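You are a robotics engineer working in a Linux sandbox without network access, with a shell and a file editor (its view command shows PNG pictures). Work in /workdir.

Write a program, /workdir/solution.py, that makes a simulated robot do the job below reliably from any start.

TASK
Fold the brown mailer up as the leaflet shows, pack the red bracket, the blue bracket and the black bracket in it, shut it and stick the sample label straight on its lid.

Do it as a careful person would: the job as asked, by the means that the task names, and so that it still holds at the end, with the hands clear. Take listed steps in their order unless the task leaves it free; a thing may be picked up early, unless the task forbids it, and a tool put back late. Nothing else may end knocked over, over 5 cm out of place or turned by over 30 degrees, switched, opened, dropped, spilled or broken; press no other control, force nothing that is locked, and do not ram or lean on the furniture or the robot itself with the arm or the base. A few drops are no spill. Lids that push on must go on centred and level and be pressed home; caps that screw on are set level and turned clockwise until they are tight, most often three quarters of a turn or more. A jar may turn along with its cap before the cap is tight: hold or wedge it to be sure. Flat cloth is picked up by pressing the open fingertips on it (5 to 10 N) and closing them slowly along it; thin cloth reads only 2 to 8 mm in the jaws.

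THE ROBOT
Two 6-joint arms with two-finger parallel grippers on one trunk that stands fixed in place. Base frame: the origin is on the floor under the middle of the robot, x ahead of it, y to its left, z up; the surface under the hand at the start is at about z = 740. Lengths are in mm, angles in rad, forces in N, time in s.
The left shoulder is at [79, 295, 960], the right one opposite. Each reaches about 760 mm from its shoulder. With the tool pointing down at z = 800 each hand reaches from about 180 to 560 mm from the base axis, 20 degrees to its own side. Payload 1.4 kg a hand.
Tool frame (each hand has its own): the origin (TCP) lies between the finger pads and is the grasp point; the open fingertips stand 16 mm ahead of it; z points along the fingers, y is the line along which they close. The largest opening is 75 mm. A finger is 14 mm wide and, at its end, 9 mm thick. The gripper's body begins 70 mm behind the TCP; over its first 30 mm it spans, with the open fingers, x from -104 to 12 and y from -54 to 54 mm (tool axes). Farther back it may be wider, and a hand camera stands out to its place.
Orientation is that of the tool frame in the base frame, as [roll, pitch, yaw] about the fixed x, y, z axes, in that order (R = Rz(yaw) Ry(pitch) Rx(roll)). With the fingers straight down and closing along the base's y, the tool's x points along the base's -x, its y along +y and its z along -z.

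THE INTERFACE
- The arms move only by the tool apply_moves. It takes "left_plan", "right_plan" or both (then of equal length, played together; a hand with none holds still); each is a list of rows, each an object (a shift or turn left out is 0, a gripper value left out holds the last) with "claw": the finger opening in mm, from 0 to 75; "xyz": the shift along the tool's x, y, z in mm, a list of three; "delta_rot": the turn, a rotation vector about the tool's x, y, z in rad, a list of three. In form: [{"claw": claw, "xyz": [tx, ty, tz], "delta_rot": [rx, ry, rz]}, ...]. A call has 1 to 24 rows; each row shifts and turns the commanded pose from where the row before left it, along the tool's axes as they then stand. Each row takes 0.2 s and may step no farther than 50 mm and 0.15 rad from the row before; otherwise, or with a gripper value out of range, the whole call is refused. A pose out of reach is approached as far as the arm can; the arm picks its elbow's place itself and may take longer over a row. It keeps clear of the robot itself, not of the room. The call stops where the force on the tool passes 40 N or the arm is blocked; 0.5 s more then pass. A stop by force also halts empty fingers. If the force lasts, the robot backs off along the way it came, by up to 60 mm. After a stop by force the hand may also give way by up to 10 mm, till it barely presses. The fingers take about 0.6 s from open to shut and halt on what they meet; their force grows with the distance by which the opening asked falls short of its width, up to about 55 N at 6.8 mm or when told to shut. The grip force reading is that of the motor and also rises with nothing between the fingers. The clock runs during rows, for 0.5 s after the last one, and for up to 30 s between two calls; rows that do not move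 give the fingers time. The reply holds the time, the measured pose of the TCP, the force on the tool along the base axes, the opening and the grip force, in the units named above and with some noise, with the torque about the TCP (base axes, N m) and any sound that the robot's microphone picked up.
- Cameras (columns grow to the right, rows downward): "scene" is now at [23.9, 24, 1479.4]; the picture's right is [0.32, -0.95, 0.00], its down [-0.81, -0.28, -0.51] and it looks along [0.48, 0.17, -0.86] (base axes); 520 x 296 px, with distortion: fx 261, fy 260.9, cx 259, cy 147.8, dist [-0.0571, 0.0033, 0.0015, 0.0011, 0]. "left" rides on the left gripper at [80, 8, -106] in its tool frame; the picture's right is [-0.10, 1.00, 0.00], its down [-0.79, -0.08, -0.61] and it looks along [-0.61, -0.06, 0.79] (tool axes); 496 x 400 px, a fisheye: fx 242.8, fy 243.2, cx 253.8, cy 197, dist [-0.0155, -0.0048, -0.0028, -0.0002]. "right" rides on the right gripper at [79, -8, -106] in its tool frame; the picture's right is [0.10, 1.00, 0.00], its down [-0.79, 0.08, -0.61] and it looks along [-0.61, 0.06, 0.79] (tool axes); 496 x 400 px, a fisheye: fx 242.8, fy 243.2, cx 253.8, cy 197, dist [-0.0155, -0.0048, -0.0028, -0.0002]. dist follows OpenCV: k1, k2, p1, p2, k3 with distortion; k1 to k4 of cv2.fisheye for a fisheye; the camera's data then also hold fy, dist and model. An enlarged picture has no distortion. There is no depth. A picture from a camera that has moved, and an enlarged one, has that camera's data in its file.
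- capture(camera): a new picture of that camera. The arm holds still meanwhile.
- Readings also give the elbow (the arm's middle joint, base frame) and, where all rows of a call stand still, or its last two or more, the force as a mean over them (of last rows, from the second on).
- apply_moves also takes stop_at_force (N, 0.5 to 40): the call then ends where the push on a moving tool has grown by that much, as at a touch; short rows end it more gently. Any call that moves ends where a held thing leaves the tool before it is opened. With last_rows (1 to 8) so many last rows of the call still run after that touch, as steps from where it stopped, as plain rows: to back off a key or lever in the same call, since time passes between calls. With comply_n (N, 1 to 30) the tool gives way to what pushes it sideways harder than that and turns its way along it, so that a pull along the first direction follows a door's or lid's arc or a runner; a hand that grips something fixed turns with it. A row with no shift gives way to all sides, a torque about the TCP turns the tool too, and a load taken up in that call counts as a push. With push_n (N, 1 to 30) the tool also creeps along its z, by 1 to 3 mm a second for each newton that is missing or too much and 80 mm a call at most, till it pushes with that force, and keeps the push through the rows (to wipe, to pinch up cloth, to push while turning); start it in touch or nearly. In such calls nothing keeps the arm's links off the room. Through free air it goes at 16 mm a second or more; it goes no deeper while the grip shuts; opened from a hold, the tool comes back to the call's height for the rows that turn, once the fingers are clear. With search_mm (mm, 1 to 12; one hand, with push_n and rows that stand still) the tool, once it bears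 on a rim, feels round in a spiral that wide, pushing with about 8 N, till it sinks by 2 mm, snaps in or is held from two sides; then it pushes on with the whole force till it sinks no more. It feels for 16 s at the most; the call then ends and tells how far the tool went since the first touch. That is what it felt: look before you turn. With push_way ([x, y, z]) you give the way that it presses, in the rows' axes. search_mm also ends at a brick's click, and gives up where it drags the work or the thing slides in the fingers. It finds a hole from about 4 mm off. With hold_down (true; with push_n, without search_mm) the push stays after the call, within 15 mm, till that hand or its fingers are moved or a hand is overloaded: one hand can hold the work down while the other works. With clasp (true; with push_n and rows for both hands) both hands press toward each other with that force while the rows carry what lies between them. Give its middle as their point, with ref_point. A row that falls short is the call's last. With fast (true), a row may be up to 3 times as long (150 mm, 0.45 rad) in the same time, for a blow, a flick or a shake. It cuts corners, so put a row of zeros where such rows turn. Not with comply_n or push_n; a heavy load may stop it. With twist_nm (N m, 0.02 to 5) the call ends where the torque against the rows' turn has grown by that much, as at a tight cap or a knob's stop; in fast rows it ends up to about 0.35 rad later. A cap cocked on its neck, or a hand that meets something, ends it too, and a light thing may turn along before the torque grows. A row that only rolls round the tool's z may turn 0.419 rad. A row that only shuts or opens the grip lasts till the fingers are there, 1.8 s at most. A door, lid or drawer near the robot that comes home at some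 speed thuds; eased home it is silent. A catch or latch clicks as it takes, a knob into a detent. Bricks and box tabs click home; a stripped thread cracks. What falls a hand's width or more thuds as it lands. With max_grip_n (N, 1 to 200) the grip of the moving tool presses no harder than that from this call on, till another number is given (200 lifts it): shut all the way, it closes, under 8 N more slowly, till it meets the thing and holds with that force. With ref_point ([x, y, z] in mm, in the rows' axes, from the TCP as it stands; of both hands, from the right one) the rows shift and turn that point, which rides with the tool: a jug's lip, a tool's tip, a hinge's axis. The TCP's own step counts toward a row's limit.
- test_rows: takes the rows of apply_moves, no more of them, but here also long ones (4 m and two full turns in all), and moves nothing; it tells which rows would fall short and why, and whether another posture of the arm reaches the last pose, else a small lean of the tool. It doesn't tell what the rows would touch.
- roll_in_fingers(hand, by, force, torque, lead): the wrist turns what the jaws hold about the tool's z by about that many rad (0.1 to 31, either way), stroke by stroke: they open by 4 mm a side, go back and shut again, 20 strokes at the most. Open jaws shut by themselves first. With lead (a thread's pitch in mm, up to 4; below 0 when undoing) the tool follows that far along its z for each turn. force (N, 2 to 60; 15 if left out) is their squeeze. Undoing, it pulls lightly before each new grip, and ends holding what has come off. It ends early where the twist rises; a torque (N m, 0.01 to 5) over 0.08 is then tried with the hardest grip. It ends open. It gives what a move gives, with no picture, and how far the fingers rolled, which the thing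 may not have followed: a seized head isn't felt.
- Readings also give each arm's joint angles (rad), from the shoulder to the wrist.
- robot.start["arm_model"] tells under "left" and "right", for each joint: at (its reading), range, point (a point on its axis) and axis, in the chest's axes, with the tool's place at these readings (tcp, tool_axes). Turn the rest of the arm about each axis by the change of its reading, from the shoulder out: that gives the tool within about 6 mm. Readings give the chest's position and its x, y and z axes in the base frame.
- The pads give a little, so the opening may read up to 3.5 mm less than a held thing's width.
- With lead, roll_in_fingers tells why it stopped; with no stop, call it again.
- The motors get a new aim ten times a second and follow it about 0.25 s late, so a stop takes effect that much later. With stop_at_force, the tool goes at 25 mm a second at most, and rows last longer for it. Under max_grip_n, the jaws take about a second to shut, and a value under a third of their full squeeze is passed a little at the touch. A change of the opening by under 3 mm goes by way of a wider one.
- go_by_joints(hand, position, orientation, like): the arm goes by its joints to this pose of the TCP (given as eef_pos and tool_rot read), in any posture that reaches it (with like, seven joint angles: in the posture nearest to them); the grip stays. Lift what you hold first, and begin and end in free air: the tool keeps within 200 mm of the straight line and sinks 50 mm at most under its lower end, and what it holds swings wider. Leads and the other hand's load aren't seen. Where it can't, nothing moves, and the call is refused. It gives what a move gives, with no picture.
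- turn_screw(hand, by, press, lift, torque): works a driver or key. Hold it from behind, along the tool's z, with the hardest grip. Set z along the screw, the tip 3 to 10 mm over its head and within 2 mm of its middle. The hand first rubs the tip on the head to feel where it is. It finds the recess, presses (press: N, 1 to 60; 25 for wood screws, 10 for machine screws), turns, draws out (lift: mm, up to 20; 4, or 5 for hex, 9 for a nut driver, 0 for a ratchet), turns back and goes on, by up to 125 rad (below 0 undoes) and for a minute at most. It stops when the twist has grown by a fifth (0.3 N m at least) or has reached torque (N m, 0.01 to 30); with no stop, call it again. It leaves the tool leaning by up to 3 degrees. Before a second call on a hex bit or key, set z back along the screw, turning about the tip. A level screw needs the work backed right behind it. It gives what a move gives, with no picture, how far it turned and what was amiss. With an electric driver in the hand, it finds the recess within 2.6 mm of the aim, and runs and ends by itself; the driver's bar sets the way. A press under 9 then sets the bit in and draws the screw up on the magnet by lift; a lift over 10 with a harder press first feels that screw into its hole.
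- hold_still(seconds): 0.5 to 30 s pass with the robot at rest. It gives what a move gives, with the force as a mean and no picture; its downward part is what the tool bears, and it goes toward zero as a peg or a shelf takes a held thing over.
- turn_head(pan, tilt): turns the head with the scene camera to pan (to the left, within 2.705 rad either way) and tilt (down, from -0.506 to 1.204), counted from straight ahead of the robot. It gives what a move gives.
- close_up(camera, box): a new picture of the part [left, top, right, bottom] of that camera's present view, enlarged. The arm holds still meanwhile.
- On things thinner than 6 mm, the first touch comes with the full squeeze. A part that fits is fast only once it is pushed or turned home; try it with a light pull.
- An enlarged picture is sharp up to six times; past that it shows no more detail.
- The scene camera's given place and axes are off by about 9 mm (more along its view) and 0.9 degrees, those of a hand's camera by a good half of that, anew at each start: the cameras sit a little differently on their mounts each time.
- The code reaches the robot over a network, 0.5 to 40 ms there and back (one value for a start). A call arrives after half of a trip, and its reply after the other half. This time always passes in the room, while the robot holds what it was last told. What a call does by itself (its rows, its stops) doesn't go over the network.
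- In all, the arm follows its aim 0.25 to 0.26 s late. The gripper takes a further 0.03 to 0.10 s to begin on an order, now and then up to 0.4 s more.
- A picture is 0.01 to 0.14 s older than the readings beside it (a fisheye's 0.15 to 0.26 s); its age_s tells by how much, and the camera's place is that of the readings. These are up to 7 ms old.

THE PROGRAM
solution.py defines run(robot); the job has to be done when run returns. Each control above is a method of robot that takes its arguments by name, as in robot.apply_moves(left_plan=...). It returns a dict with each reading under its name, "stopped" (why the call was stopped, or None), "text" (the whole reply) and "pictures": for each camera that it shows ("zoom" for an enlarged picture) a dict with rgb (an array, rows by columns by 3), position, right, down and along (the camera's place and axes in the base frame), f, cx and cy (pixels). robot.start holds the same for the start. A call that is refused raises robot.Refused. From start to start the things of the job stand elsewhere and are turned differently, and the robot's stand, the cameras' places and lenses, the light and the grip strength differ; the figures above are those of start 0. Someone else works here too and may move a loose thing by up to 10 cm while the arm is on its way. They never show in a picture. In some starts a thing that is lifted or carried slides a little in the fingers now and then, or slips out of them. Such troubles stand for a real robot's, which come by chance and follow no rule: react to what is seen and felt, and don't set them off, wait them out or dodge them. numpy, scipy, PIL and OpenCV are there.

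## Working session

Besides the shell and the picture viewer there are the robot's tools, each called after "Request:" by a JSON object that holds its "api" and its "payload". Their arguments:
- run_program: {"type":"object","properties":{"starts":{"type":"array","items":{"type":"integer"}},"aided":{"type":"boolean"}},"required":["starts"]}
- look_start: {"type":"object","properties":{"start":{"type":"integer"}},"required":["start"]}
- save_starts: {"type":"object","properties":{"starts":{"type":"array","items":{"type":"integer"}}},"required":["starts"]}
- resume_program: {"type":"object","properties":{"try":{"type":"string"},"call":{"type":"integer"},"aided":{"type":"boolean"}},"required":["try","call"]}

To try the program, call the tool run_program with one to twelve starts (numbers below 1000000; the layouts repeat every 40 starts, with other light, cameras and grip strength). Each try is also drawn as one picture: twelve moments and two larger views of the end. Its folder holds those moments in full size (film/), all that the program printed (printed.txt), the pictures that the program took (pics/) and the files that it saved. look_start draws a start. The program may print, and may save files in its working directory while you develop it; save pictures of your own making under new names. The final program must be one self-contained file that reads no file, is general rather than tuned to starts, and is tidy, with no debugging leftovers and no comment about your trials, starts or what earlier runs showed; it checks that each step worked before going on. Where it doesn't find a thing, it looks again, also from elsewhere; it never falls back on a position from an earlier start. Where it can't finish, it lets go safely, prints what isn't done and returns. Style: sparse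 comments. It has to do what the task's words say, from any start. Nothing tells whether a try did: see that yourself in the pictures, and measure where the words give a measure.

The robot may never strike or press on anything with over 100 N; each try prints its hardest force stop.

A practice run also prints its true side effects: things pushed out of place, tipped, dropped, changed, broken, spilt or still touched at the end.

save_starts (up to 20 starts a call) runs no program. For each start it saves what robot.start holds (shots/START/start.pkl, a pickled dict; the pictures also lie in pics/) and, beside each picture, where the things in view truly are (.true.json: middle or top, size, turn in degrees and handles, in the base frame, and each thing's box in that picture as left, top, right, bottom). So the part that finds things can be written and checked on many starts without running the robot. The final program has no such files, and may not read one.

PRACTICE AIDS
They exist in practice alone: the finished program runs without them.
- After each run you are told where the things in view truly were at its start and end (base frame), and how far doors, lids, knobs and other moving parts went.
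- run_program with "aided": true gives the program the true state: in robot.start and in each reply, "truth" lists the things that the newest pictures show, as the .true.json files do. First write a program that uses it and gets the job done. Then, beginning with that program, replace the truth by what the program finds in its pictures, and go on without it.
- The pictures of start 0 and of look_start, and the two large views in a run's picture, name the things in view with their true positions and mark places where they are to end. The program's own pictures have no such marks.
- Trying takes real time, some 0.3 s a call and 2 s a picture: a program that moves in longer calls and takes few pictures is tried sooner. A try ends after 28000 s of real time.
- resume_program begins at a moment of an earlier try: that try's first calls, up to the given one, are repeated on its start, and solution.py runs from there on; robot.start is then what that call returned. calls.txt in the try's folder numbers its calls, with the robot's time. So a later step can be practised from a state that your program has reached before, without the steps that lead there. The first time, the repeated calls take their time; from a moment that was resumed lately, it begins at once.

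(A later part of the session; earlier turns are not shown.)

```bash
cd /workdir && cat src/c_box.py src/g_ways.py
```

```text
# ---------------------------------------------------------------- the mailer

CARD = 3.0
MID = CARD / 2
WALL_X, WALL_Y, EAR_X, WING_X = 93.4, 56.6, 90.2, 82.6
TOP_X, INNER_X, END_X = 151.4, 158.2, 213.8
LID_Y, TUCK_Y, END_Y = 114.5, 224.6, 277.0
SIDES = {"left": -1, "right": 1}


def both(half):
    return np.array(half + [(-x, y) for x, y in half[::-1] if x], float)


class Panel:
    """One stiff piece of the blank. Its frame sits on its crease, with x pointing across it and z inward."""

    def __init__(self, parent, origin, bearing, outline):
        self.parent = parent
        self.seat = flat(*origin, rad(bearing), MID)
        outline = np.array(outline, float)
        area = np.sum(outline[:, 0] * np.roll(outline[:, 1], -1) - outline[:, 1] * np.roll(outline[:, 0], -1))
        outline = outline if area > 0 else outline[::-1]
        self.outline = at(inv(self.seat), np.c_[outline, np.full(len(outline), MID)])
        self.length = self.outline[:, 0].max()
        corners = self.outline[:, :2].astype(np.float32)
        grid = np.mgrid[8:self.length:14, -98:99:14].reshape(2, -1).T
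        inside = [p for p in grid if cv2.pointPolygonTest(corners, tuple(map(float, p)), True) > 3]
        rim = [a + (b - a) * s for a, b in zip(corners, np.roll(corners, -1, 0))
               for s in np.arange(0, 1, 1 / np.ceil(np.linalg.norm(b - a) / 8))]
        self.points = np.pad(np.array(rim + inside), ((0, 0), (0, 1)))


def cut_panels():
    notch = [(0, -103.3), (5.5, -104.8), (9.5, -108.8), (11, -114.3)]
    ear = vec((90.2, 60), (138, 60), (142, 64), (142, 96.8), (117.5, 110.8), (90.2, 112.5))
    wing = vec((82.6, 117.7), (92.3, 119.2), (102.6, 125.6), (114.7, 138.7), (130.8, 164.3), (130.8, 201.2),
               (82.6, 217.6))
    tuck = [(77.1, TUCK_Y), (77.1, 253), (76.1, 260.7), (72.2, 268.4), (64.7, 274.5), (54.5, END_Y)]
    inner = [(53.9, INNER_X), (50.8, END_X), (41, END_X), (39.5, 216.5), (20, 216.5), (18.5, END_X)]
    panels = {
        "base": Panel(None, (0, 0), 0, both([(WALL_X, -WALL_Y), (WALL_X, WALL_Y)])),
        "front": Panel("base", (0, -WALL_Y), -90, both(notch + [(EAR_X, -114.3), (EAR_X, -WALL_Y)])),
        "back": Panel("base", (0, WALL_Y), 90, both([(EAR_X, WALL_Y), (EAR_X, LID_Y)])),
        "lid": Panel("back", (0, LID_Y), 90, both([(WING_X, LID_Y), (WING_X, TUCK_Y)])),
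        "tuck": Panel("lid", (0, TUCK_Y), 90, both(tuck))}
    for side, s in SIDES.items():
        bearing = 90 - 90 * s
        for name, parent, x, half in (("outer", "base", WALL_X, [(58.2, WALL_X), (58.2, TOP_X)]),
                                      ("top", side + " outer", TOP_X, [(53.9, TOP_X), (53.9, INNER_X)]),
                                      ("inner", side + " top", INNER_X, inner)):
            panels[side + " " + name] = Panel(parent, (s * x, 0), bearing, both(half)[:, ::-1] * (s, 1))
        panels[side + " front ear"] = Panel("front", (s * EAR_X, -80), bearing, ear * (s, -1))
        panels[side + " back ear"] = Panel("back", (s * EAR_X, 80), bearing, ear * (s, 1))
        panels[side + " wing"] = Panel("lid", (s * WING_X, 182), bearing, wing * (s, 1))
    return panels


PANELS = cut_panels()


def chain(name):
    """A panel and all that hang on it."""
    names = [name]
    for child, panel in PANELS.items():
        if panel.parent in names:
            names.append(child)
    return names


def folded(degrees):
    return frame(rot(-Y * rad(degrees)))


class Box:
    """Where the mailer's base lies and how far each crease is folded, in degrees."""

    def __init__(self, pose, angles=None):
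        self.pose = pose
        self.angles = dict(dict.fromkeys(list(PANELS)[1:], 0.0), **(angles or {}))
        self.frames = {}

    def crease(self, name):
        """The panel's frame as it would be with its crease flat."""
        panel = PANELS[name]
        if panel.parent is None:
            return self.pose @ panel.seat
        return self.frame(panel.parent) @ inv(PANELS[panel.parent].seat) @ panel.seat

    def frame(self, name):
        if name not in self.frames:
            self.frames[name] = self.crease(name) @ folded(self.angles.get(name, 0))
        return self.frames[name]

    def bent(self, angles):
        return Box(self.pose, dict(self.angles, **angles))

    def moved(self, pose):
        return Box(pose, self.angles)

    def cloud(self, names=PANELS, but=()):
        return np.concatenate([at(self.frame(name), PANELS[name].points) for name in names if name not in but])

    def raised(self, but=()):
        points = self.cloud(but=but)
        return points[points[:, 2] > TABLE + 12]


# ---------------------------------------------------------------- attitudes and contacts

def tipped(axis, degrees):
    return turns(np.multiply.outer(rad(degrees), axis))


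def attitude(camera, toward=0, tilt=0):
    """Fingers down with the camera standing out to one bearing, then pointed toward another (degrees)."""
    return tipped(Z, toward) @ tipped(-Y, tilt) @ tipped(Z, np.subtract(camera, toward) - 180) @ DOWN


def options(*values):
    """Every combination of the values, as one array for each of them."""
    return vec(*product(*values)).T


def attitudes(cameras, towards, tilts):
    return attitude(*vec(*[(c, a, t) for c in cameras for t in tilts for a in (towards if t else [0])]).T)


ATTITUDES = attitudes(range(0, 360, 18), range(0, 360, 20), (0, 12, 23, 33, 43))
STEEPNESS = (1 + ATTITUDES[:, 2, 2]) * 4
LEVEL = np.concatenate([attitudes((a, a + 180), [a], (8, 18, 26, 34, 42)) for a in range(0, 360, 15)])


def xyz(x, y, z):
    return np.stack(np.broadcast_arrays(x, y, z), -1).astype(float)


def tip_at(r, point, tip=TIP):
    """Poses with these attitudes that have a point of the tool at a point."""
    return stack(r, point - (r @ tip[..., None])[..., 0])


def tip_corners(r, claw):
    return vec(*[(x, s * (claw / 2 + y), 16) for x in (-6, 8) for y in (0, 9) for s in (-1, 1)]) @ r.swapaxes(-1, -2)


def touching(r, claw, point, push):
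    """Poses with the fingertips centred on a point as they come up to it along push."""
    tips = tip_corners(r, claw)
    middle = tips.mean(-2)
    return stack(r, point - middle - push * ((tips - middle[..., None, :]) @ push).max(-1)[..., None])


def standing(r, claw, point, push=0 * Z):
    """As touching, but with the fingertips' lowest corner at the point's height."""
    poses = touching(r, claw, point, push)
    poses[..., 2, 3] = point[..., 2] - tip_corners(r, claw)[..., 2].min(-1)
    return poses


def on_edge(r, point, y):
    """Poses with the lower end of a fingertip's edge, at the tool's y, on a point."""
    return tip_at(r, point, xyz(np.where(r[..., 2, 0] > 0.05, -6, np.where(r[..., 2, 0] < -0.05, 8, 1)), y, 16))


def gripping(panel, point, slant=0, flip=1):
    """Poses with the tips closed on a point of a panel's frame, slanted in its plane toward its y."""
    r = tipped(Z, slant) @ np.c_[-Y, Z, -X] @ tipped(Z, 90 - 90 * np.asarray(flip))
    return panel @ tip_at(r, point)


def toward(r, direction):
    """+1 where the tool's y has a part along a direction, else -1."""
    return np.sign(r[..., 1] @ direction)


# ---------------------------------------------------------------- ways to raise the front and back walls

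WALL = LID_Y - WALL_Y
SPRING = 0.58  # the share of a fold that a crease keeps


def prying(box, hand):
    """One finger stands on the base while the other presses on the front wall's edge and rolls up with it."""
    rolls = (14,) if box.angles["front"] < 4 else (18, 22, 26, 30, 34)
    x, slant, camera, roll = options((-55, -28, 28, 55), (-28, -14, 0, 14, 28), (0, 180), rolls)
    ways = Ways(hand, np.abs(slant) / 7 + np.abs(x) / 40 - roll / 3)
    upright = tipped(Y, slant) @ attitude(camera)

    def pose(angle, claw):
        return box.pose @ on_edge(tipped(-X, angle) @ upright, xyz(x, 21 - WALL_Y, CARD),
                                  toward(upright, Y) * (claw / 2 + 9))

    ways.pose, ways.roll, ways.heel = pose, roll, xyz(1, toward(upright, Y) * 42, 16)
    ways.add(shifted(pose(0, 75), Z * 40), 75)
    for angle, claw in ((0, 75), (roll / 2, 64), (roll, 56)):
        ways.add(pose(angle, claw), claw)
    return ways


def scooping(box, hand):
    """One finger slips under the raised front wall; the jaws shut and swing it upright."""
    tilts = [t for t in (36, 28, 20, 12, 4) if 53 <= t + box.angles["front"] <= 98] or [36]
    x, slant, camera, tilt = options((-68, -48, -28, 28, 48, 68), (-40, -27, -14, 0, 14, 27, 40), (0, 180), tilts)
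    ways = Ways(hand, np.abs(slant) / 7 + np.abs(x) / 40 + (max(tilts) - tilt) / 6)
    upright = tipped(Y, slant) @ attitude(camera)
    r, angle = tipped(X, tilt) @ upright, rad(box.angles["front"])
    low = np.maximum(9 * np.sin(rad(tilt)) + 1, WALL * np.sin(angle) - 22)
    y = -WALL_Y - WALL * np.cos(angle) + (WALL * np.sin(angle) - low) * np.tan(rad(tilt))
    for out, up in ((10, 50), (12, 8), (9, 0), (0, 0)):
        ways.add(box.pose @ on_edge(r, xyz(x, y - out, low + up), -toward(upright, Y) * 15), 30)
    for lean in (tilt, tilt / 2, 0 * tilt):
        point = xyz(x, -WALL_Y, MID) + (WALL - 16) * xyz(0, -np.sin(rad(lean)), np.cos(rad(lean)))
        ways.add(box.pose @ tip_at(tipped(X, lean) @ upright, point), 0)
    return ways


def pinning(box, hand, spots, claw, folds):
    """The open fingertips press the mailer to the bench, with the hand as far to its own side as may be."""
    s = SIDES[hand]
    poses = np.concatenate([standing(LEVEL, claw, vec(s * x, y, CARD)) for x, y in spots])
    tips = np.abs(spread(poses, xyz(1, (-claw / 2 - 5, claw / 2 + 5), 16))).max(1)
    poses = poses[(tips[:, 0] < max(x for x, _ in spots) + 30) & (tips[:, 1] < 46)]
    aside = (s * spread(poses, hand_points(claw))[..., 0]).min(1)
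    poses, aside = poses[aside > -40], aside[aside > -40]
    ways = Ways(hand, (s * poses[:, 0, 3] * 0.3 - np.minimum(aside, 90) * 0.5) / 3)
    cloud = np.concatenate([box.bent(angles).raised() for angles in [{}] + folds])
    ways.add(box.pose @ backed(poses, 40), claw, cloud)
    ways.add(box.pose @ poses, claw, cloud)
    return ways


def sweeping(box, hand):
    """The closed fingers push the front wall over toward the base."""
    ways, start = Weave(hand, STEEPNESS), box.angles["front"]
    rest, r = box.raised(chain("front")), box.pose[:3, :3] @ ATTITUDES
    for k, angle in enumerate([start] * 3 + [a for a in (70, 90, 110, 125, 137) if a > start + 10] + [147]):
        bent = box.bent({"front": angle})
        push, own = bent.frame("front")[:3, 2], bent.cloud(chain("front"))
        point = at(bent.frame("front"), (43, SIDES[hand] * 22, -MID))
        poses, near = touching(r, 0, point - push * 12 * (k < 2), push), np.linalg.norm(own - point, axis=1) < 35
        ways.add(backed(poses, 50 * (k == 0)), 0, np.r_[rest, own[~near] + push * 4], own[near],
                 push * np.clip(0.5 * k - 1, 0, 2))
    return ways


def carrying(box, hand, name="front"):
    """A grip on a standing wall from above."""
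    y, slant, flip = options((-58, -28, 28, 58), (-40, -22, 0, 22, 40), (1, -1))
    ways = Ways(hand, np.abs(slant) / 10 + np.abs(y) / 20)
    poses, rest = gripping(box.frame(name), xyz(38, y, 0), slant, flip), box.cloud(but=[name])
    ways.add(backed(poses, 45), 26, rest)
    ways.add(poses, 26, rest)
    return ways


def heeled(box, side, angle=15):
    """The blank tilted about its far rear rim, so that the back ear on one side stands off the bench."""
    s = SIDES[side]
    return box.moved(box.pose @ hinge(vec(-s * END_X, 50.8, 0), unit([0.4 * s, 0.92, 0]), -s * rad(angle)))


def heeling(box, side):
    ways = carrying(box, other(side))
    poses = ways.steps[1][0]
    tilted = heeled(box, side)
    poses = tilted.pose @ inv(box.pose) @ poses
    ways.add(poses, 0)
    ways.add(backed(poses, 55), 30)
    ways.cost = ways.cost + SIDES[side] * (inv(box.pose) @ ways.steps[1][0])[:, 0, 3] / 15
    return ways


BACK_FOLD = ((0, 25, 0, 0), (30, 25, 0, 0), (60, 22, 0, 0), (90, 15, 0, 0), (115, 10, 0, 0), (128, 8, 0, 0),
             (135, 5, -10, 3), (142, 2, -22, 8), (148, 0, -32, 13),
             (140, 2, -25, 0), (120, 3, -20, 0), (100, 3, -14, 0), (86, 2, -10, 0), (86, 0, -10, 0))


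def pitched(box, back, pitch):
    return box.bent({"back": back}).moved(box.pose @ hinge(vec(0, -WALL_Y, 0), X, rad(pitch)))


def levering(box, side):
    """The flat back ear is the handle by which the back wall is folded against the bench."""
    s, ear = SIDES[side], side + " back ear"
    slant, = options((18, 25, 32))
    ways = Ways(side, np.abs(slant - 25) / 3)

    def grip(state, angle):
        return gripping(state.bent({ear: angle}).frame(ear), vec(29, 16 * s, 0), slant * s, s)

    first = grip(heeled(box, side), 12) if box.angles["back"] < 30 else grip(box, box.angles[ear])
    ways.add(backed(first, 60), 60)
    ways.add(first, 60)
    for back, pitch, angle, force in BACK_FOLD:
        if back > box.angles["back"] - 5:
            ways.add(grip(pitched(box, back, pitch), angle), 0, push=-Z * force)
    ways.add(backed(ways.steps[-1][0], 50), 24)
    return ways


# ---------------------------------------------------------------- ways to close a side

def tucking(box, side, name, last=143):
    """The closed fingers sweep an ear in, low above the base."""
    ways, start = Weave(side, STEEPNESS), box.angles[name]
    rest, r = box.raised([name]), box.pose[:3, :3] @ ATTITUDES
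    for k, angle in enumerate([start] * 3 + [a for a in (30, 60, 90, 115, 132) if a > start + 10] + [last]):
        bent = box.bent({name: angle})
        push, own = unit(bent.frame(name)[:3, 2] * (1, 1, 0)), bent.cloud([name])
        point = at(bent.frame(name), (np.interp(angle, (0, 60), (43, 39)), 0, -MID))
        point[2] = TABLE + np.interp(angle, (100, 135), (12, 6))
        poses = standing(r, 0, point - push * 8 * (k < 2), push)
        ways.add(backed(poses, 50 * (k == 0)), 0, np.r_[rest, own[own[:, 2] > point[2] + 30] + push * 4], own,
                 push * min(0.3 * k, 1.2) * (k > 1))
    return ways


def flap(side):
    return chain(side + " outer")


def curling(box, side):
    """The closed fingertips walk the side flap's end up and in, which breaks its upper creases."""
    s = SIDES[side]
    lean, = options((15, 24, 33))
    ways, r = Ways(side, lean / 6), tipped(X, lean) @ attitude(-90)
    inward, rest = -s * box.pose[:3, 0], box.raised(flap(side))
    for x, z, force, down in ((225, 22, 0, 0), (223, 0, 0, 3), (213, 0, 4, 3), (211, 16, 4.5, 0), (205, 31, 4.5, 0),
                              (194, 44, 4, 0), (178, 52, 3, 0), (160, 54, 1.5, 0), (142, 48, 1.5, 0),
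                              (175, 52, 0, 0), (210, 50, 0, 0), (215, 90, 0, 0)):
        ways.add(box.pose @ tip_at(r, vec(s * x, -10, z), vec(8, -9 * toward(r[0], s * X), 16)), 0,
                 rest if x > 170 else NOTHING, push=inward * force - Z * down)
    return ways


def lifting(box, side):
    """A grip on the inner wall lifts the outer one, which breaks its crease."""
    s = SIDES[side]
    slant, = options((20, 30, 40))
    ways, inward = Ways(side, np.abs(slant - 28) / 4), -s * box.pose[:3, 0]

    def grip(outer, slope):
        bent = box.bent({side + " outer": outer, side + " top": slope - outer - 3, side + " inner": 3})
        return gripping(bent.frame(side + " inner"), vec(30, -5 * s, 0), -slant * s, s)

    start, slope = box.angles[side + " outer"], np.clip(sum(box.angles[name] for name in flap(side)), 50, 80)
    ways.add(backed(grip(start, slope), 50), 45)
    ways.add(grip(start, slope), 45)
    for outer, slope in ((max(20, start), 64), (max(40, start), 68), (60, 74), (72, 80)):
        ways.add(grip(outer, slope), 0, push=3 * (Z * np.cos(rad(outer)) + inward * np.sin(rad(outer))))
    ways.add(grip(40, 66), 0)
    ways.add(backed(grip(40, 66), 45), 40)
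    return ways


# The trailing finger's place (x, z), the opening, the leans outward and forward, the pushes inward and down.
ROLL = ((215, 86, 50, 42, 20, 0, 0), (215, 36, 50, 42, 20, 0, 0), (185, 28, 50, 42, 18, 0, 0),
        (150, 28, 50, 42, 15, 0.5, 0), (130, 33, 50, 42, 15, 0.5, 0), (112, 40, 50, 42, 15, 0.5, 0),
        (96, 44, 50, 42, 18, 0.5, 0), (96, 44, 50, 30, 22, 0.5, 0), (96, 44, 52, 18, 28, 0.5, 1),
        (96, 44, 54, 6, 30, 0.5, 2), (96, 32, 50, 3, 30, 0.5, 3), (96, 20, 40, 3, 30, 0.5, 2),
        (96, 12, 28, 3, 30, 0.5, 1), (96, 10, 18, 0, 30, 0, 1))
CLICK = ((99, 30, 28, -3, 30, 0, 0), (99, 30, 12, -6, 30, 0, 0), (97, 14, 12, -6, 30, 0, 8))
LEAVE = ((104, 22, 36, 0, 30, 0, 0), (104, 80, 36, 0, 30, 0, 0))


def rolling(box, side):
    """One finger raises the outer wall while the other rolls the inner wall over it."""
    s = SIDES[side]
    extra, = options((0, 5, 10))
    ways = Ways(side, extra / 3)
    for x, z, claw, lean, forward, force, down in ROLL + CLICK + LEAVE:
        r = tipped(X, forward + extra) @ tipped(Y, s * lean) @ attitude(-90)
        y = -np.tan(rad(30)) * max(z - 44, 0) * (x < 200)
        ways.add(box.pose @ tip_at(r, vec(s * x, y, z), vec(8, toward(r[0], s * X) * claw / 2, 16)), claw,
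                 push=-s * box.pose[:3, 0] * force - Z * down)
    return ways


# ---------------------------------------------------------------- ways to fold and shut the lid

def lid_attitudes(box, side, slant, swing, flip):
    """Fingers pointing inward along the lid's plane and closing across it."""
    s = SIDES[side]
    r = gripping(np.eye(4), 0 * X, -s * (90 - slant), flip)[:, :3, :3]
    return box.frame("lid")[:3, :3] @ r @ tipped(X, swing * flip)


def holding(box, side):
    """A pinch on the lid and its flat wing."""
    slant, flip = options((0, 15, 30, 45, 60), (1, -1))
    ways, rest = Ways(side), box.cloud(but=[side + " wing", "lid"])
    poses = tip_at(lid_attitudes(box, side, slant, 0 * slant, flip),
                   at(box.frame("lid"), (38, -SIDES[side] * (WING_X - 12), 0)))
    ways.add(backed(poses, 70), 40, box.cloud())
    ways.add(poses, 40, rest)
    return ways


def bending(box, side, name):
    """A grip on a wing or on the tuck turns it on its crease."""
    s = SIDES[side]
    if name == "tuck":
        spot, slant, flip = options(range(3), (0, 20, 35, 50, 65, 80, 90), (1, -1))
        point, slant, angles = vec((30, 52, 0), (24, 62, 0), (34, 30, 0))[spot.astype(int)] * (1, -s, 1), -s * slant, (30, 55, 75, 95, 75, 55)
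    else:
        y, slant, flip = options((-10, 0, 8), (0, 15, 30, 45, 60), (1, -1))
        point, slant, angles = xyz(24, y * s, 0), s * slant, (20, 42, 65, 42)
    ways, rest = Ways(side), box.cloud(but=[name])
    poses = [gripping(box.bent({name: a}).frame(name), point, slant, flip) for a in (box.angles[name], *angles)]
    ways.add(backed(poses[0], 50), 30, rest)
    ways.add(poses[0], 30, rest)
    for pose in poses[1:]:
        ways.add(pose, 0, rest)
    ways.add(poses[-1], 30, rest)
    ways.add(backed(poses[-1], 50), 30, rest)
    return ways


def folding(box, side):
    """One finger pushes a wing over while the other passes behind the lid; then they pinch it flat."""
    name = side + " wing"
    slant, swing, flip = options((0, 8, 15, 22, 30, 38, 45, 60), (-8, 0, 8), (1, -1))
    ways, r = Ways(side, np.abs(swing) / 5), lid_attitudes(box, side, slant, swing, flip)
    crease, rest = box.crease(name), box.cloud(but=[name, "lid"])
    y = at(inv(crease), at(box.frame("lid"), (55, 0, 0)))[1]
    lead = xyz(1, toward(r, crease[:3, 2]) * 24.5, 16)
    ways.add(backed(tip_at(r, at(crease, (40, y, -4)), lead), 45), 40, box.cloud())
    for x, z, along, across in ((40, -4, 0, 0), (33, 18, 0, 0.5), (18, 34, -1, 1), (0, 38, -2, 0.3),
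                                (-20, 38, -3, -0.5), (-42, 38, -2.5, -0.5)):
        ways.add(tip_at(r, at(crease, (x, y, z)), lead), 40, rest, push=crease[:3, :3] @ vec(along, 0, across))
    ways.add(shifted(ways.steps[-1][0], -crease[:3, 2] * 13), 0, rest)
    return ways


def tipping(box, hand, grips):
    """The hand that pinches the lid folds it forward against the bench, then lets go."""
    ways, hold = Ways(hand), inv(box.frame("lid")) @ grips
    for angle, force in ((box.angles["lid"], 0), (15, 3), (30, 3), (45, 3), (28, 0)):
        lid = box.bent({"lid": angle}).frame("lid")
        ways.add(lid @ hold, 0, push=-Z * force)
    ways.add(shifted(lid @ hold, lid[:3, 2] * 22), 62)
    ways.add(backed(ways.steps[-1][0], 70), 62)
    return ways


def backing(box, hand):
    """The closed fingers stand on the bench as a stop behind the back wall."""
    s = SIDES[hand]
    r = attitudes(range(0, 360, 15), range(0, 360, 15), (25, 35, 45, 52))
    poses = np.concatenate([standing(r, 0, vec(s * x, WALL_Y + 4, 0), -Y) for x in (15, 35, 55)])
    aside = (s * spread(poses, hand_points(0))[..., 0]).min(1)
    poses = poses[aside > 0]
    ways = Ways(hand, np.abs(s * spread(poses, TIP[None])[:, 0, 0] - 25) / 8)
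    lid = np.concatenate([box.bent({"lid": a}).cloud(["lid", "tuck"]) for a in (box.angles["lid"], 60)])
    ways.add(box.pose @ shifted(poses, (0, 20, 20)), 0, box.cloud())
    ways.add(box.pose @ poses, 0, np.r_[lid, box.cloud(but=["lid", "tuck", "back", "base"])], box.cloud(["back"]))
    return ways


def shutting(box, hand):
    """The lower finger steers the tuck in behind the front wall, then the upper one brings the lid down."""
    tilt, lean, swing, camera, x = options((42, 48), (-24, -12, 0, 12, 24), (-24, -12, 0, 12, 24), (0, 180), (-25, 25))
    ways = Ways(hand, (np.abs(lean) + np.abs(swing)) / 10 + SIDES[hand] * x / 12)
    r = box.pose[:3, :3] @ tipped(Z, swing) @ tipped(Y, lean) @ tipped(X, tilt) @ attitude(camera)
    lower, lid, tuck = -toward(r, box.pose[:3, 1]), box.angles["lid"], box.angles["tuck"]
    for a, b, force in ((lid, tuck - 16, 0), (lid, tuck, 0), (40, 66, 1), (50, 82, 2), (57, 94, 3), (66, 96, 3.3),
                        (73, 96, 3.3)):
        bent = box.bent({"lid": a, "tuck": b})
        ways.add(tip_at(r, at(bent.frame("tuck"), xyz(36, -x, -MID)), xyz(1, lower * 21, 16)), 42,
                 bent.raised(chain("lid") + ["front"]), push=bent.frame("tuck")[:3, 2] * force)
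    for claw in (32, 22, 12):
        ways.add(tip_at(r, at(box.pose, xyz(x, -57, 64)), xyz(1, lower * claw / 2, 16)), claw, push=-4 * Z)
    ways.add(shifted(ways.steps[-1][0], Z * 30), 12)
    poses = tip_at(r, at(box.pose, xyz(x, -30, 62)))
    for up, force in ((30, 0), (0, 0), (0, 8), (0, 0), (60, 0)):
        ways.add(shifted(poses, Z * up), 0, push=-Z * force)
    return ways


# ---------------------------------------------------------------- ways to move the brackets and the label

def cuboid(xs, ys, zs):
    return vec(*product(xs, ys, zs))


def moving(hand, name, start, ends, cloud, claw=48, twists=(-20, 0, 20), leans=(0,)):
    """A grip on a bracket's web takes it from one pose to any of the others. Jaws set askew turn it as they shut."""
    camera, tilt, twist, lean, end = options((90, 270), (-46, -36, -24, -12, 0, 12, 24, 36, 46), twists, leans,
                                             range(len(ends)))
    ways = Ways(hand, np.abs(tilt) / 12 + np.abs(twist) / 9 + np.abs(lean) / 5, but=[name])
    ways.ends, r = ends[end.astype(int)], attitude(camera, camera + 180, tilt)
    hold, askew = tip_at(r, Z * 14), tipped(Z, twist) @ tipped(Y, lean) @ r
    pick = tip_at(askew, xyz(-lean / 20, 0, 14))
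    pick[:, 2, 3] += np.maximum(3 - pick[:, 2, 3] - tip_corners(askew, claw)[..., 2].min(1), 0)
    pick = start @ pick
    own = at(start, np.r_[cuboid((-7, 7), (-33, -20, 20, 33), (8, 22, 36)), cuboid((-12, 12), (-22, 0, 22), [6])])
    ways.add(backed(pick, 60), claw, cloud)
    ways.add(pick, claw, cloud, own)
    ways.add(shifted(pick, Z * 60), 8)
    ways.add(shifted(ways.ends @ hold, Z * 70), 8, cloud)
    ways.add(ways.ends @ hold, 26, cloud)
    ways.add(backed(ways.ends @ hold, 75), 26, cloud)
    return ways


MANNERS = ({}, {"claw": 62, "twists": (-42, 42)}, {"claw": 38, "twists": (-35, -18, 0, 18, 35), "leans": (-42, -24, 24, 42)})


def slots(box, x):
    return np.array([box.pose @ flat(x, 0, yaw, CARD + 1) for yaw in (0, np.pi)])


def label_place(box):
    return box.pose @ flat(18, 4, 0, 59)


def labelling(box, hand, label):
    """A pinch on the label's overhang takes it off the feeder and lays it on the lid."""
    slope, slant, flip, turn = options((25, 35, 45), (-75, -55, -35, -18, 0, 18, 35, 55, 75), (1, -1), (0, 180))
    ways = Ways(hand, np.abs(slope - 25) / 8 + np.abs(slant) / 25 + turn / 90, but=["label"])
    ways.places = label_place(box) @ stack(tipped(Z, turn), 0 * X)

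    def grip(slope, up):
        edge = stack(tipped(Z, -90) @ tipped(-Y, slope), xyz(np.sign(slant) * np.minimum(np.abs(slant) / 3, 18), -26, up))
        return gripping(edge, 0 * X, slant, flip)

    pick, lay = label @ grip(slope, 0), ways.places @ grip(slope + 8, 9)
    ways.add(backed(pick, 45), 30, box.cloud())
    ways.add(pick, 30, box.cloud())
    ways.add(shifted(pick, Z * 15 - label[:3, 1] * 10), 0)
    ways.add(shifted(pick, Z * 70 - label[:3, 1] * 30), 0)
    ways.add(shifted(lay, Z * 60), 0)
    ways.add(lay, 0, box.cloud(but=["lid"]))
    for back, up in ((0, 6), (14, 6), (40, 10), (60, 40)):
        ways.add(stack(np.eye(3), Z * up - ways.places[:, :3, 1] * back) @ lay, 14)
    return ways


def dabbing(hand, place, spots, cloud=NOTHING):
    """The closed fingertips press on spots of the label."""
    ways = Ways(hand, (1 + LEVEL[:, 2, 2]) * 8)
    for spot in spots:
        poses = place @ standing(LEVEL, 0, vec(*spot, 0))
        ways.add(shifted(poses, Z * 22), 0, cloud)
        ways.add(poses, 0, cloud)
    return ways
```

```bash
cd /workdir && cat src/f_plan.py src/i_watch.py
```

```text
# ---------------------------------------------------------------- the hand's bulk

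class Block:
    """A convex piece of the hand, from its rectangular sections (z, x from, x to, y from, y to)."""

    def __init__(self, *sections):
        corners = vec(*[(x, y, z) for z, x0, x1, y0, y1 in sections for x in (x0, x1) for y in (y0, y1)])
        self.corners = corners
        self.faces = np.unique(ConvexHull(corners).equations.round(5), axis=0).astype(np.float32)
        edges = [(k, k ^ bit) for k in range(len(corners)) for bit in (1, 2)] + list(enumerate(range(4, len(corners))))
        points = np.concatenate([np.linspace(corners[a], corners[b], 2 + int(np.ptp(corners[[a, b]], axis=0).max() / 38))
                                 for a, b in edges])
        self.points = points[np.unique((points / 13).round(), axis=0, return_index=True)[1]]

    def distance(self, points):
        return (self.faces[:, :3] @ points.swapaxes(-1, -2) + self.faces[:, 3:]).max(-2)


FINGER = [Block((16, -6, 8, 0, 9), (0, -22, 8, 0, 10), (-32, -56, 8, 0, 17)),
          Block((-32, -56, 8, 0, 17), (-50, -90, 8, 0, 26), (-66, -90, 8, 0, 28))]
BODY = [Block((-58, -92, 10, -44, 44), (-70, -104, 12, -54, 54), (-126, -102, 11, -56, 56)),
        Block((-96, 0, 100, -28, 28), (-140, 0, 108, -28, 28)),
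        Block((-120, -80, -8, -36, 36), (-205, -84, -4, -40, 40))]

# Balls (x, y, z, radius) that stand for the hand, the two wrist links and the forearm.
BALLS = [vec(*b) for b in (
    [(-6, -3, -77, 19), (-66, 6, -68, 11), (-98, -35, -100, 8), (-100, 35, -98, 6), (-50, -35, -97, 9),
     (-44, 39, -99, 9), (-18, -54, -113, 6), (-12, 35, -97, 8), (-44, 4, -146, 34), (91, 0, -124, 10), (39, 2, -124, 4)],
    [(-2, 0, 2, 38), (66, 0, -9, 39)],
    [(0, -28, 13, 35), (2, 31, 12, 33), (68, 0, 83, 37), (-29, 0, 37, 9)],
    [(-53, 0, 0, 32), (-121, 0, 0, 29)])]
RADII = np.concatenate(BALLS)[:, 3]
LINKS = slice(len(BALLS[0]), None)
NOTHING = np.zeros((0, 3))


def spread(poses, points):
    """Where points of the tool are at each of a stack of poses."""
    return points @ poses[..., :3, :3].swapaxes(-1, -2) + poses[..., None, :3, 3]


def hand_points(claw):
    finger = np.concatenate([b.points for b in FINGER]) + Y * claw / 2
    return np.concatenate([finger, finger * (1, -1, 1)] + [b.points for b in BODY])


def balls(arm, poses):
    q = arm.ik(inv(arm.shoulder(arm.error)) @ poses)
    bearing, pitch, fore = -arm.side * q[..., 0], q[..., 1:4].sum(-1), q[..., 1:3].sum(-1) - CROOK
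    out = np.stack([np.cos(bearing), np.sin(bearing), 0 * bearing], -1)
    pivot = np.cross(Z, out)
    link = np.sin(pitch)[..., None] * out + np.cos(pitch)[..., None] * Z
    along = np.sin(fore)[..., None] * out + np.cos(fore)[..., None] * Z
    swing = np.cross(link, pivot)
    x, y, z, p = np.moveaxis(poses[..., :3, :], -1, 0)
    wrist = p + WRIST[0] * x + WRIST[2] * z
    frames = [(p, x, y, z), (wrist, swing, np.cross(z, swing), z),
              (wrist - 74 * link, swing, pivot, link), (wrist - 74 * link, along, pivot, np.cross(along, pivot))]
    return np.concatenate([o[..., None, :] + b[:, :3] @ np.stack(axes, -2) for b, (o, *axes) in zip(BALLS, frames)], -2)


def posture(arm):
    """An arm's balls where it is and where it is told to be."""
    return balls(arm, np.array([arm.pose, arm.truly(arm.ik(arm.command))]))


def apart(a, b):
    """The least gap between each of the arm postures a and all of the postures b."""
    b = b[np.isfinite(b).all((1, 2))]
    b, radii = b.reshape(-1, 3), np.tile(RADII, len(b))
    squares = (a * a).sum(-1)[..., None] + (b * b).sum(-1) - 2 * a @ b.T
    return ((np.sqrt(np.maximum(squares, 0)) - radii).min(-1, initial=999) - RADII).min(-1)


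def gaps(poses, claw, cloud):
    """How far the fingers, and the rest of the hand, stay from a cloud at each of the poses."""
    found = np.full((2, len(poses)), 99.0)
    for first in range(0, len(poses) if len(cloud) else 0, 64):
        some = poses[first:first + 64]
        points = ((cloud - some[:, None, :3, 3]) @ some[:, :3, :3]).astype(np.float32)
        found[1, first:first + 64] = np.min([b.distance(points).min(-1) for b in BODY], 0)
        points[..., 1] = np.abs(points[..., 1]) - claw / 2
        found[0, first:first + 64] = np.min([b.distance(points).min(-1) for b in FINGER], 0)
    return found


# ---------------------------------------------------------------- what stands about

class Bench:
    """The bench's front edge, and blocks (pose of the middle, half sizes) around all that must not be touched."""

    def __init__(self):
        self.front = 0.0
        self.blocks = {}

    def put(self, name, pose, xs, ys, zs):
        limits = vec(xs, ys, zs)
        self.blocks[name] = pose @ frame(p=limits.mean(1)), np.ptp(limits, axis=1) / 2

    def without(self, *names):
        bench = Bench()
        bench.front, bench.blocks = self.front, {name: block for name, block in self.blocks.items() if name not in names}
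        return bench

    def solids(self, *names):
        return [at(pose, half * vec(*product((-1, 1), repeat=3))) for name, (pose, half) in self.blocks.items()
                if name in names]

    def distance(self, points, radii=0.0, but=()):
        """The least gap to the blocks for each of a stack of point sets."""
        least = np.full(len(points), 99.0)
        middles = points[:, ::7].mean(1)
        for name, (pose, half) in self.blocks.items():
            if name not in but:
                near = np.linalg.norm(np.maximum(np.abs(at(inv(pose), middles)) - half, 0), axis=1) < 360
                beyond = np.abs(at(inv(pose), points[near])) - half
                found = np.linalg.norm(np.maximum(beyond, 0), axis=-1) + np.minimum(beyond.max(-1), 0)
                least[near] = np.minimum(least[near], (found - radii).min(1))
        return least


def trunk_gap(points):
    x, y, z = np.moveaxis(points, -1, 0)
    stand = np.hypot(np.maximum(x - 156, 0), np.maximum(z - 840, 0))
    return np.minimum(stand, np.hypot(np.maximum(x - 105, 0), np.maximum(np.minimum(np.abs(y) - 240, z - 1000), 0)))


def reach(arm, poses):
    """How far, in mm, each pose is from the limits of the arm's reach."""
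    q = arm.solve(poses)
    free = np.minimum(np.minimum(arm.margin(q), 2.5 - q[..., 2]) * 150, 64 * (q[..., 2] - CROOK) ** 2) - 3
    return np.where(free > 0, free, -99)


def leeway(arm, bench, poses, claw, mate=None, but=()):
    """The least room that each pose leaves to the arm's limits, the trunk, the clutter and the other arm."""
    free = reach(arm, poses)
    k = np.flatnonzero(free > 0)
    if len(k):
        b = balls(arm, poses[k])
        found = [free[k], (trunk_gap(b) - RADII).min(1),
                 bench.distance(spread(poses[k], hand_points(claw)), 4, but),
                 bench.distance(b[:, LINKS], RADII[LINKS] + 4)]
        free[k] = np.min(found + ([] if mate is None else [apart(b, mate) - 22]), 0)
    return free


def elbow_room(poses, claw, cloud, touched):
    """The least room that each pose leaves to the bench top and the mailer. The fingers may meet `touched`."""
    upper = hand_points(claw)
    free = (poses[:, 2, :3] @ upper[upper[:, 2] < -20].T).min(1) + poses[:, 2, 3] - TABLE
    k = np.flatnonzero(free > -5)
    fingers, body = gaps(poses[k], claw, touched)
    free[k] = np.min([free[k], body, np.where(fingers > 0, 99, 12 + 4 * fingers), *gaps(poses[k], claw, cloud)], 0)
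    return free


# ---------------------------------------------------------------- choosing among ways to move

class Ways:
    """Ways for a hand to do one thing: each step has a stack of tool poses, one for each way."""

    def __init__(self, hand, cost=0.0, but=()):
        self.hand, self.cost, self.but, self.steps = hand, cost, but, []

    def add(self, poses, claw, cloud=NOTHING, touched=NOTHING, push=0 * Z):
        self.steps.append((poses, claw, cloud, touched, push))

    def rooms(self, arm, bench, mate, steps):
        free = np.full(len(steps[0][0]), 99.0)
        for poses, claw, *_ in steps:
            k = np.flatnonzero(free > -12)
            free[k] = np.minimum(free[k], leeway(arm, bench, poses[k], claw, mate, self.but))
        for poses, claw, cloud, touched, _ in steps:
            k = np.flatnonzero(free > -12)
            free[k] = np.minimum(free[k], elbow_room(poses[k], claw, cloud, touched))
        return free

    def straying(self, near):
        """A cost for starting away from where the hand is."""
        return 0 if near is None else np.minimum(np.linalg.norm((self.steps[0][0] - near) * (20, 20, 20, 0.1), axis=(1, 2)), 6)

    def choose(self, rig, bench, mate=None, near=None):
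        """Notes the best way's number, legs, room and score."""
        free = self.rooms(rig[self.hand], bench, mate, self.steps)
        scores = np.minimum(free, 8) + np.minimum(free, 24) / 4 + 3 * np.minimum(free, 0) - self.cost - self.straying(near)
        self.way = k = np.argmax(scores)
        self.room, self.score = free[k], scores[k]
        self.legs = [(poses[k], claw, push) for poses, claw, _, _, push in self.steps]
        return self

    def after(self, rig, bench, count):
        """The steps that follow the first few, of those ways that leave room in these."""
        free = self.rooms(rig[self.hand], bench, None, self.steps[:count])
        good, rest = free >= min(free.max() - 2, 4), Ways(self.hand, but=self.but)
        rest.steps = [(poses[good], *more) for poses, *more in self.steps[count:]]
        return rest

    def groups(self):
        return [self.steps]

    @cached_property
    def sample(self):
        """Some of the ways that keep clear of the mailer itself."""
        owns = [np.min([elbow_room(*step[:4]) for step in steps], 0) for steps in self.groups()]
        return [np.random.default_rng(0).permutation(np.flatnonzero(own >= min(own.max() - 4, 5)))[:48] for own in owns]

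    def placed(self, rig, bench, shifts, floor):
        """The room of the best way, with the mailer moved by each of the shifts."""
        least = np.full(len(shifts), 99.0)
        for steps, good in zip(self.groups(), self.sample):
            live = np.flatnonzero(least > floor)
            free = np.full((len(live), len(good)), 99.0)
            for check in (lambda poses, _: reach(rig[self.hand], poses),
                          lambda poses, claw: leeway(rig[self.hand], bench, poses, claw, but=self.but)):
                for poses, claw, *_ in steps:
                    n, k = np.nonzero(free > floor)
                    free[n, k] = np.minimum(free[n, k], check(shifts[live[n]] @ poses[good[k]], claw))
            least[live] = np.minimum(least[live], free.max(1))
        return least


class Weave(Ways):
    """A motion whose steps may each be taken in an attitude of its own."""

    def groups(self):
        return [[step] for step in self.steps]

    def choose(self, rig, bench, mate=None, near=None):
        arm = rig[self.hand]
        frees = [self.rooms(arm, bench, mate, steps) for steps in self.groups()]
        total, before, trail = np.zeros(1), None, []
        for (poses, *_), free in zip(self.steps, frees):
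            cost = np.maximum(16 - free, 0) ** 2 / 16 + self.cost + (0 if trail else self.straying(near))
            keep = np.argsort(cost)[:260]
            q = np.nan_to_num(arm.ik(poses[keep]), nan=9)
            turning = np.zeros(len(q)) if before is None else ((before[:, None] - q) ** 2 * (4, 2, 2, 2, 2, 1)).sum(-1)
            sums = total[:, None] + 8 * turning
            total, before = sums.min(0) + cost[keep], q
            trail.append((keep, sums.argmin(0)))
        k, picks = total.argmin(), []
        for keep, came in trail[::-1]:
            picks.insert(0, keep[k])
            k = came[k]
        self.room = self.score = min(free[k] for free, k in zip(frees, picks))
        self.legs = [(poses[k], claw, push) for (poses, claw, _, _, push), k in zip(self.steps, picks)]
        return self


PLACES = np.array([flat(x, y, rad(yaw)) for x in range(300, 541, 20) for y in range(-120, 341, 25)
                   for yaw in range(-160, -29, 10)])


def distances(places, pose):
    """How far places lie from a pose, in mm, with turning counted in."""
    return np.linalg.norm((places - pose) * (110, 110, 0, 1), axis=(-2, -1))


def footing(bench, box, shifts):
    """The mailer's room among the clutter, and that of its base on the bench."""
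    corners = spread(shifts, at(box.pose, list(product((-WALL_X, WALL_X), (-WALL_Y, WALL_Y), [0]))))
    cloud = box.cloud()
    cloud = cloud[np.unique((cloud / 36).round(), axis=0, return_index=True)[1]]
    cloud = spread(shifts, cloud)
    return np.min([corners[..., 0].min(1) - bench.front + 20, bench.distance(cloud, 6), trunk_gap(cloud).min(1)], 0)


def rate_places(rig, bench, places, states, needs, floor=0):
    """The least room that a stretch of work leaves if the mailer lies at each of the places."""
    shifts = places @ inv(states[0].pose)
    free = np.full(len(places), 99.0)
    for rate in ([lambda s, b=b: footing(bench, b, s) for b in states]
                 + [lambda s, w=w: w.placed(rig, bench, s, floor) for w in needs]):
        k = np.flatnonzero(free > floor)
        if len(k):
            free[k] = np.minimum(free[k], rate(shifts[k]))
    return free


def slide(bench, box, place):
    """Poses along which the mailer can be slid to a place, and the room lacking on them."""
    middle = frame(p=at(inv(box.pose), box.cloud().mean(0)) * (1, 1, 0))
    start, end = (vec(*(t @ middle)[:2, 3], 200 * (wrap(yaw_of(t) + 1) - 1)) for t in (box.pose, place))
    rng, best = np.random.default_rng(0), (-np.inf,)
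    for attempt in range(300):
        vias = [start + (end - start) * s + rng.normal(size=3) * 70 for s in np.sort(rng.random(min(attempt, 1 + attempt % 2)))]
        stations = [start] + vias + [end]
        line = np.concatenate([[start]] + [np.linspace(a, b, 2 + int(np.linalg.norm(b - a) / 22))[1:]
                                           for a, b in zip(stations, stations[1:])])
        poses = stack(turns(line[:, 2:] / 200 * Z), xyz(line[:, 0], line[:, 1], TABLE)) @ inv(middle)
        free = footing(bench, box, poses @ inv(box.pose))
        steps = np.arange(len(free))
        room = (free - np.min([free[0] + steps - 2, free[-1] + steps[::-1] - 2, 0 * steps + 8], 0)).min()
        best = max(best, (min(room, 0) - len(poses) / 20, poses, room), key=lambda b: b[0])
        if best[2] >= 0 and (attempt == 0 or attempt > 60):
            break
    return best[1:]


# ---------------------------------------------------------------- through free air

def lifted(arm, pose, height):
    """Joints for a posture that high above a pose, drawn in toward the shoulder as far as need be."""
    inward = unit((arm.points[0] - pose[:3, 3]) * (1, 1, 0))
    q = arm.solve(np.array([shifted(pose, Z * height + inward * s) for s in np.arange(0, 200, 10)]))
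    q = q[np.argmax(q[:, 2] > 0.7)] if (q[:, 2] > 0.7).any() else arm.q
    return np.clip(q, arm.limits[:, 0] + 0.08, arm.limits[:, 1] - 0.08)


def route(arm, bench, goal, claw, cloud, mate, but=(), high=False):
    """Tool poses along straight joint motions that keep clear of everything, and the room lacking on them."""
    start, end = arm.solve(arm.aim), arm.solve(goal)
    start = start if arm.margin(start) > 0 else arm.q
    if arm.margin(end) < 0:
        raise Failed("a pose is out of the %s arm's reach" % arm.hand)
    rng, rest, best = np.random.default_rng(0), arm.solve(home_pose(arm)), (-np.inf, None)
    heights = [(0, 0), (40, 40), (100, 40), (40, 100), (100, 100), (160, 160), (220, 220)]
    for attempt in range(70):
        up, down = heights[attempt % 7]
        vias = [lifted(arm, arm.aim, up), lifted(arm, goal, down)] if up else []
        if attempt >= 7:
            middle = (start + end) / 2 if attempt % 2 else rest
            via = middle + rng.normal(size=6) * (0.2, 0.25, 0.25, 0.3, 0.35, 0.5) * (attempt > 20)
            vias.insert(len(vias) // 2, np.clip(via, arm.limits[:, 0] + 0.1, arm.limits[:, 1] - 0.1))
        stations = [start] + vias + [end]
        q = np.concatenate([np.linspace(a, b, 2 + int(np.abs((b - a) * (18, 18, 14, 11, 11, 11)).max()))[1:]
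                            for a, b in zip(stations, stations[1:])])
        poses = arm.sweep(q)
        ends = np.minimum(np.arange(len(q)) + 1, np.arange(len(q))[::-1])
        wanted, widest = np.minimum(ends * 6 - 4, 22), max(claw, arm.claw)
        score = (leeway(arm, bench, poses, widest, mate, but) - np.minimum(wanted, 14))[:-1].min(initial=9)
        if score > best[0]:
            links = np.linalg.norm(balls(arm, poses)[:, LINKS, None] - cloud[::4], axis=-1).min(-1, initial=99)
            free = np.min([elbow_room(poses, widest, cloud, NOTHING), elbow_room(poses, claw, cloud, NOTHING),
                           (links - RADII[LINKS]).min(1), spread(poses, hand_points(widest))[..., 2].min(1) - TABLE,
                           (backed(poses, -85)[:, 2, 3] - TABLE - 60) if high else 99 + 0 * ends], 0)
            best = max(best, (min(score, (free - wanted)[:-1].min(initial=9)), q), key=lambda b: b[0])
        if best[0] >= (0 if attempt < 14 else -5):
            break
    return [arm.truly(q) for q in best[1][:-1]] + [goal], best[0]


def home_pose(arm):
    return frame(attitude(180, 0, 22), (310, arm.side * 335, 1050))


# ---------------------------------------------------------------- keeping track of things

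def finger_solids(arm):
    return [at(arm.pose, (block.corners + Y * arm.width / 2) * (1, s, 1)) for block in FINGER for s in (1, -1)]


def arm_solids(arm):
    """Convex pieces that together cover an arm."""
    joints = [at(link, p) for link, p in zip(arm.links(arm.q), arm.points)]
    ball = unit(vec(*[p for p in product((-1, 0, 1), repeat=3) if any(p)]))
    centres = balls(arm, arm.pose)[LINKS]
    limbs = [np.r_[a + ball * 50, b + ball * 45] for a, b in zip(joints[1:3], joints[2:4])]
    return (finger_solids(arm) + [at(arm.pose, block.corners) for block in BODY] + limbs
            + [c + ball * (r + 3) for c, r in zip(centres, RADII[LINKS]) if np.isfinite(c).all()])


class Watch:
    """What is known of the things on the bench."""

    def __init__(self, robot):
        self.rig = Rig(robot)
        self.bench, self.box, self.label = Bench(), None, None
        self.brackets, self.doubt = {}, {}

    def look(self, camera, points=None, pad=8):
        """A view, and the parts of the robot that stand in it."""
        view = self.rig.look(camera, None if points is None or camera != "scene" else zoom_box(self.rig, points, pad))
        view.robot = [solid for hand, arm in self.rig.arms.items()
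                      for solid in (finger_solids(arm) if hand == camera else arm_solids(arm))]
        return view

    def expect(self, angles, doubt=20):
        self.box = self.box.bent(angles)
        self.doubt.update(dict.fromkeys(angles, doubt))

    def place_bracket(self, colour, pose):
        self.bench = self.bench.without(colour)
        self.brackets.pop(colour, None)
        if pose is not None:
            self.brackets[colour] = pose
            self.bench.put(colour, pose, (-12, 12), (-33, 33), (0, 36))

    def place_label(self, pose):
        self.label = pose
        self.bench.put("feeder", pose, *FEEDER)
        self.bench.put("label", pose, (-32, 32), (-42, 40), (-8, 8))

    def sight_bracket(self, colour, camera, near=None):
        view = self.look(camera, None if near is None else near + cuboid((-130, 130), (-130, 130), [0]), 0)
        return find_bracket(view, colour, view.robot + self.bench.solids("tray", "fixtures", "feeder"), near)

    def spot(self, colour, *cameras):
        """Finds a bracket anew: from the cameras given, else anywhere with the head's."""
        for camera in cameras:
            pose = self.sight_bracket(colour, camera, self.brackets[colour][:3, 3])
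            if pose is not None:
                return self.place_bracket(colour, pose)
        rough = self.sight_bracket(colour, "scene")
        if rough is None:
            raise Failed("the %s bracket isn't to be seen" % colour)
        pose = self.sight_bracket(colour, "scene", rough[:3, 3])
        self.place_bracket(colour, rough if pose is None else pose)

    def sight_label(self, camera, near=None):
        view = self.look(camera, None if near is None else near + cuboid((-130, 130), (-130, 130), [0]), 0)
        found = [on_feeder(view, pose) for pose in find_label(view, near=near)]
        return next((pose for pose in found if pose is not None), None)

    def spot_label(self, *cameras):
        for camera in cameras:
            pose = self.sight_label(camera, self.label[:3, 3])
            if pose is not None:
                return self.place_label(pose)
        rough = self.sight_label("scene")
        if rough is None:
            raise Failed("the label isn't to be seen on its feeder")
        pose = self.sight_label("scene", rough[:3, 3])
        self.place_label(rough if pose is None else pose)

    def views(self, hand):
        return [self.look(camera, self.box.cloud()) for camera in ("scene", *([hand] if hand else HANDS))]

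    def observe(self, hand=None):
        pass
```

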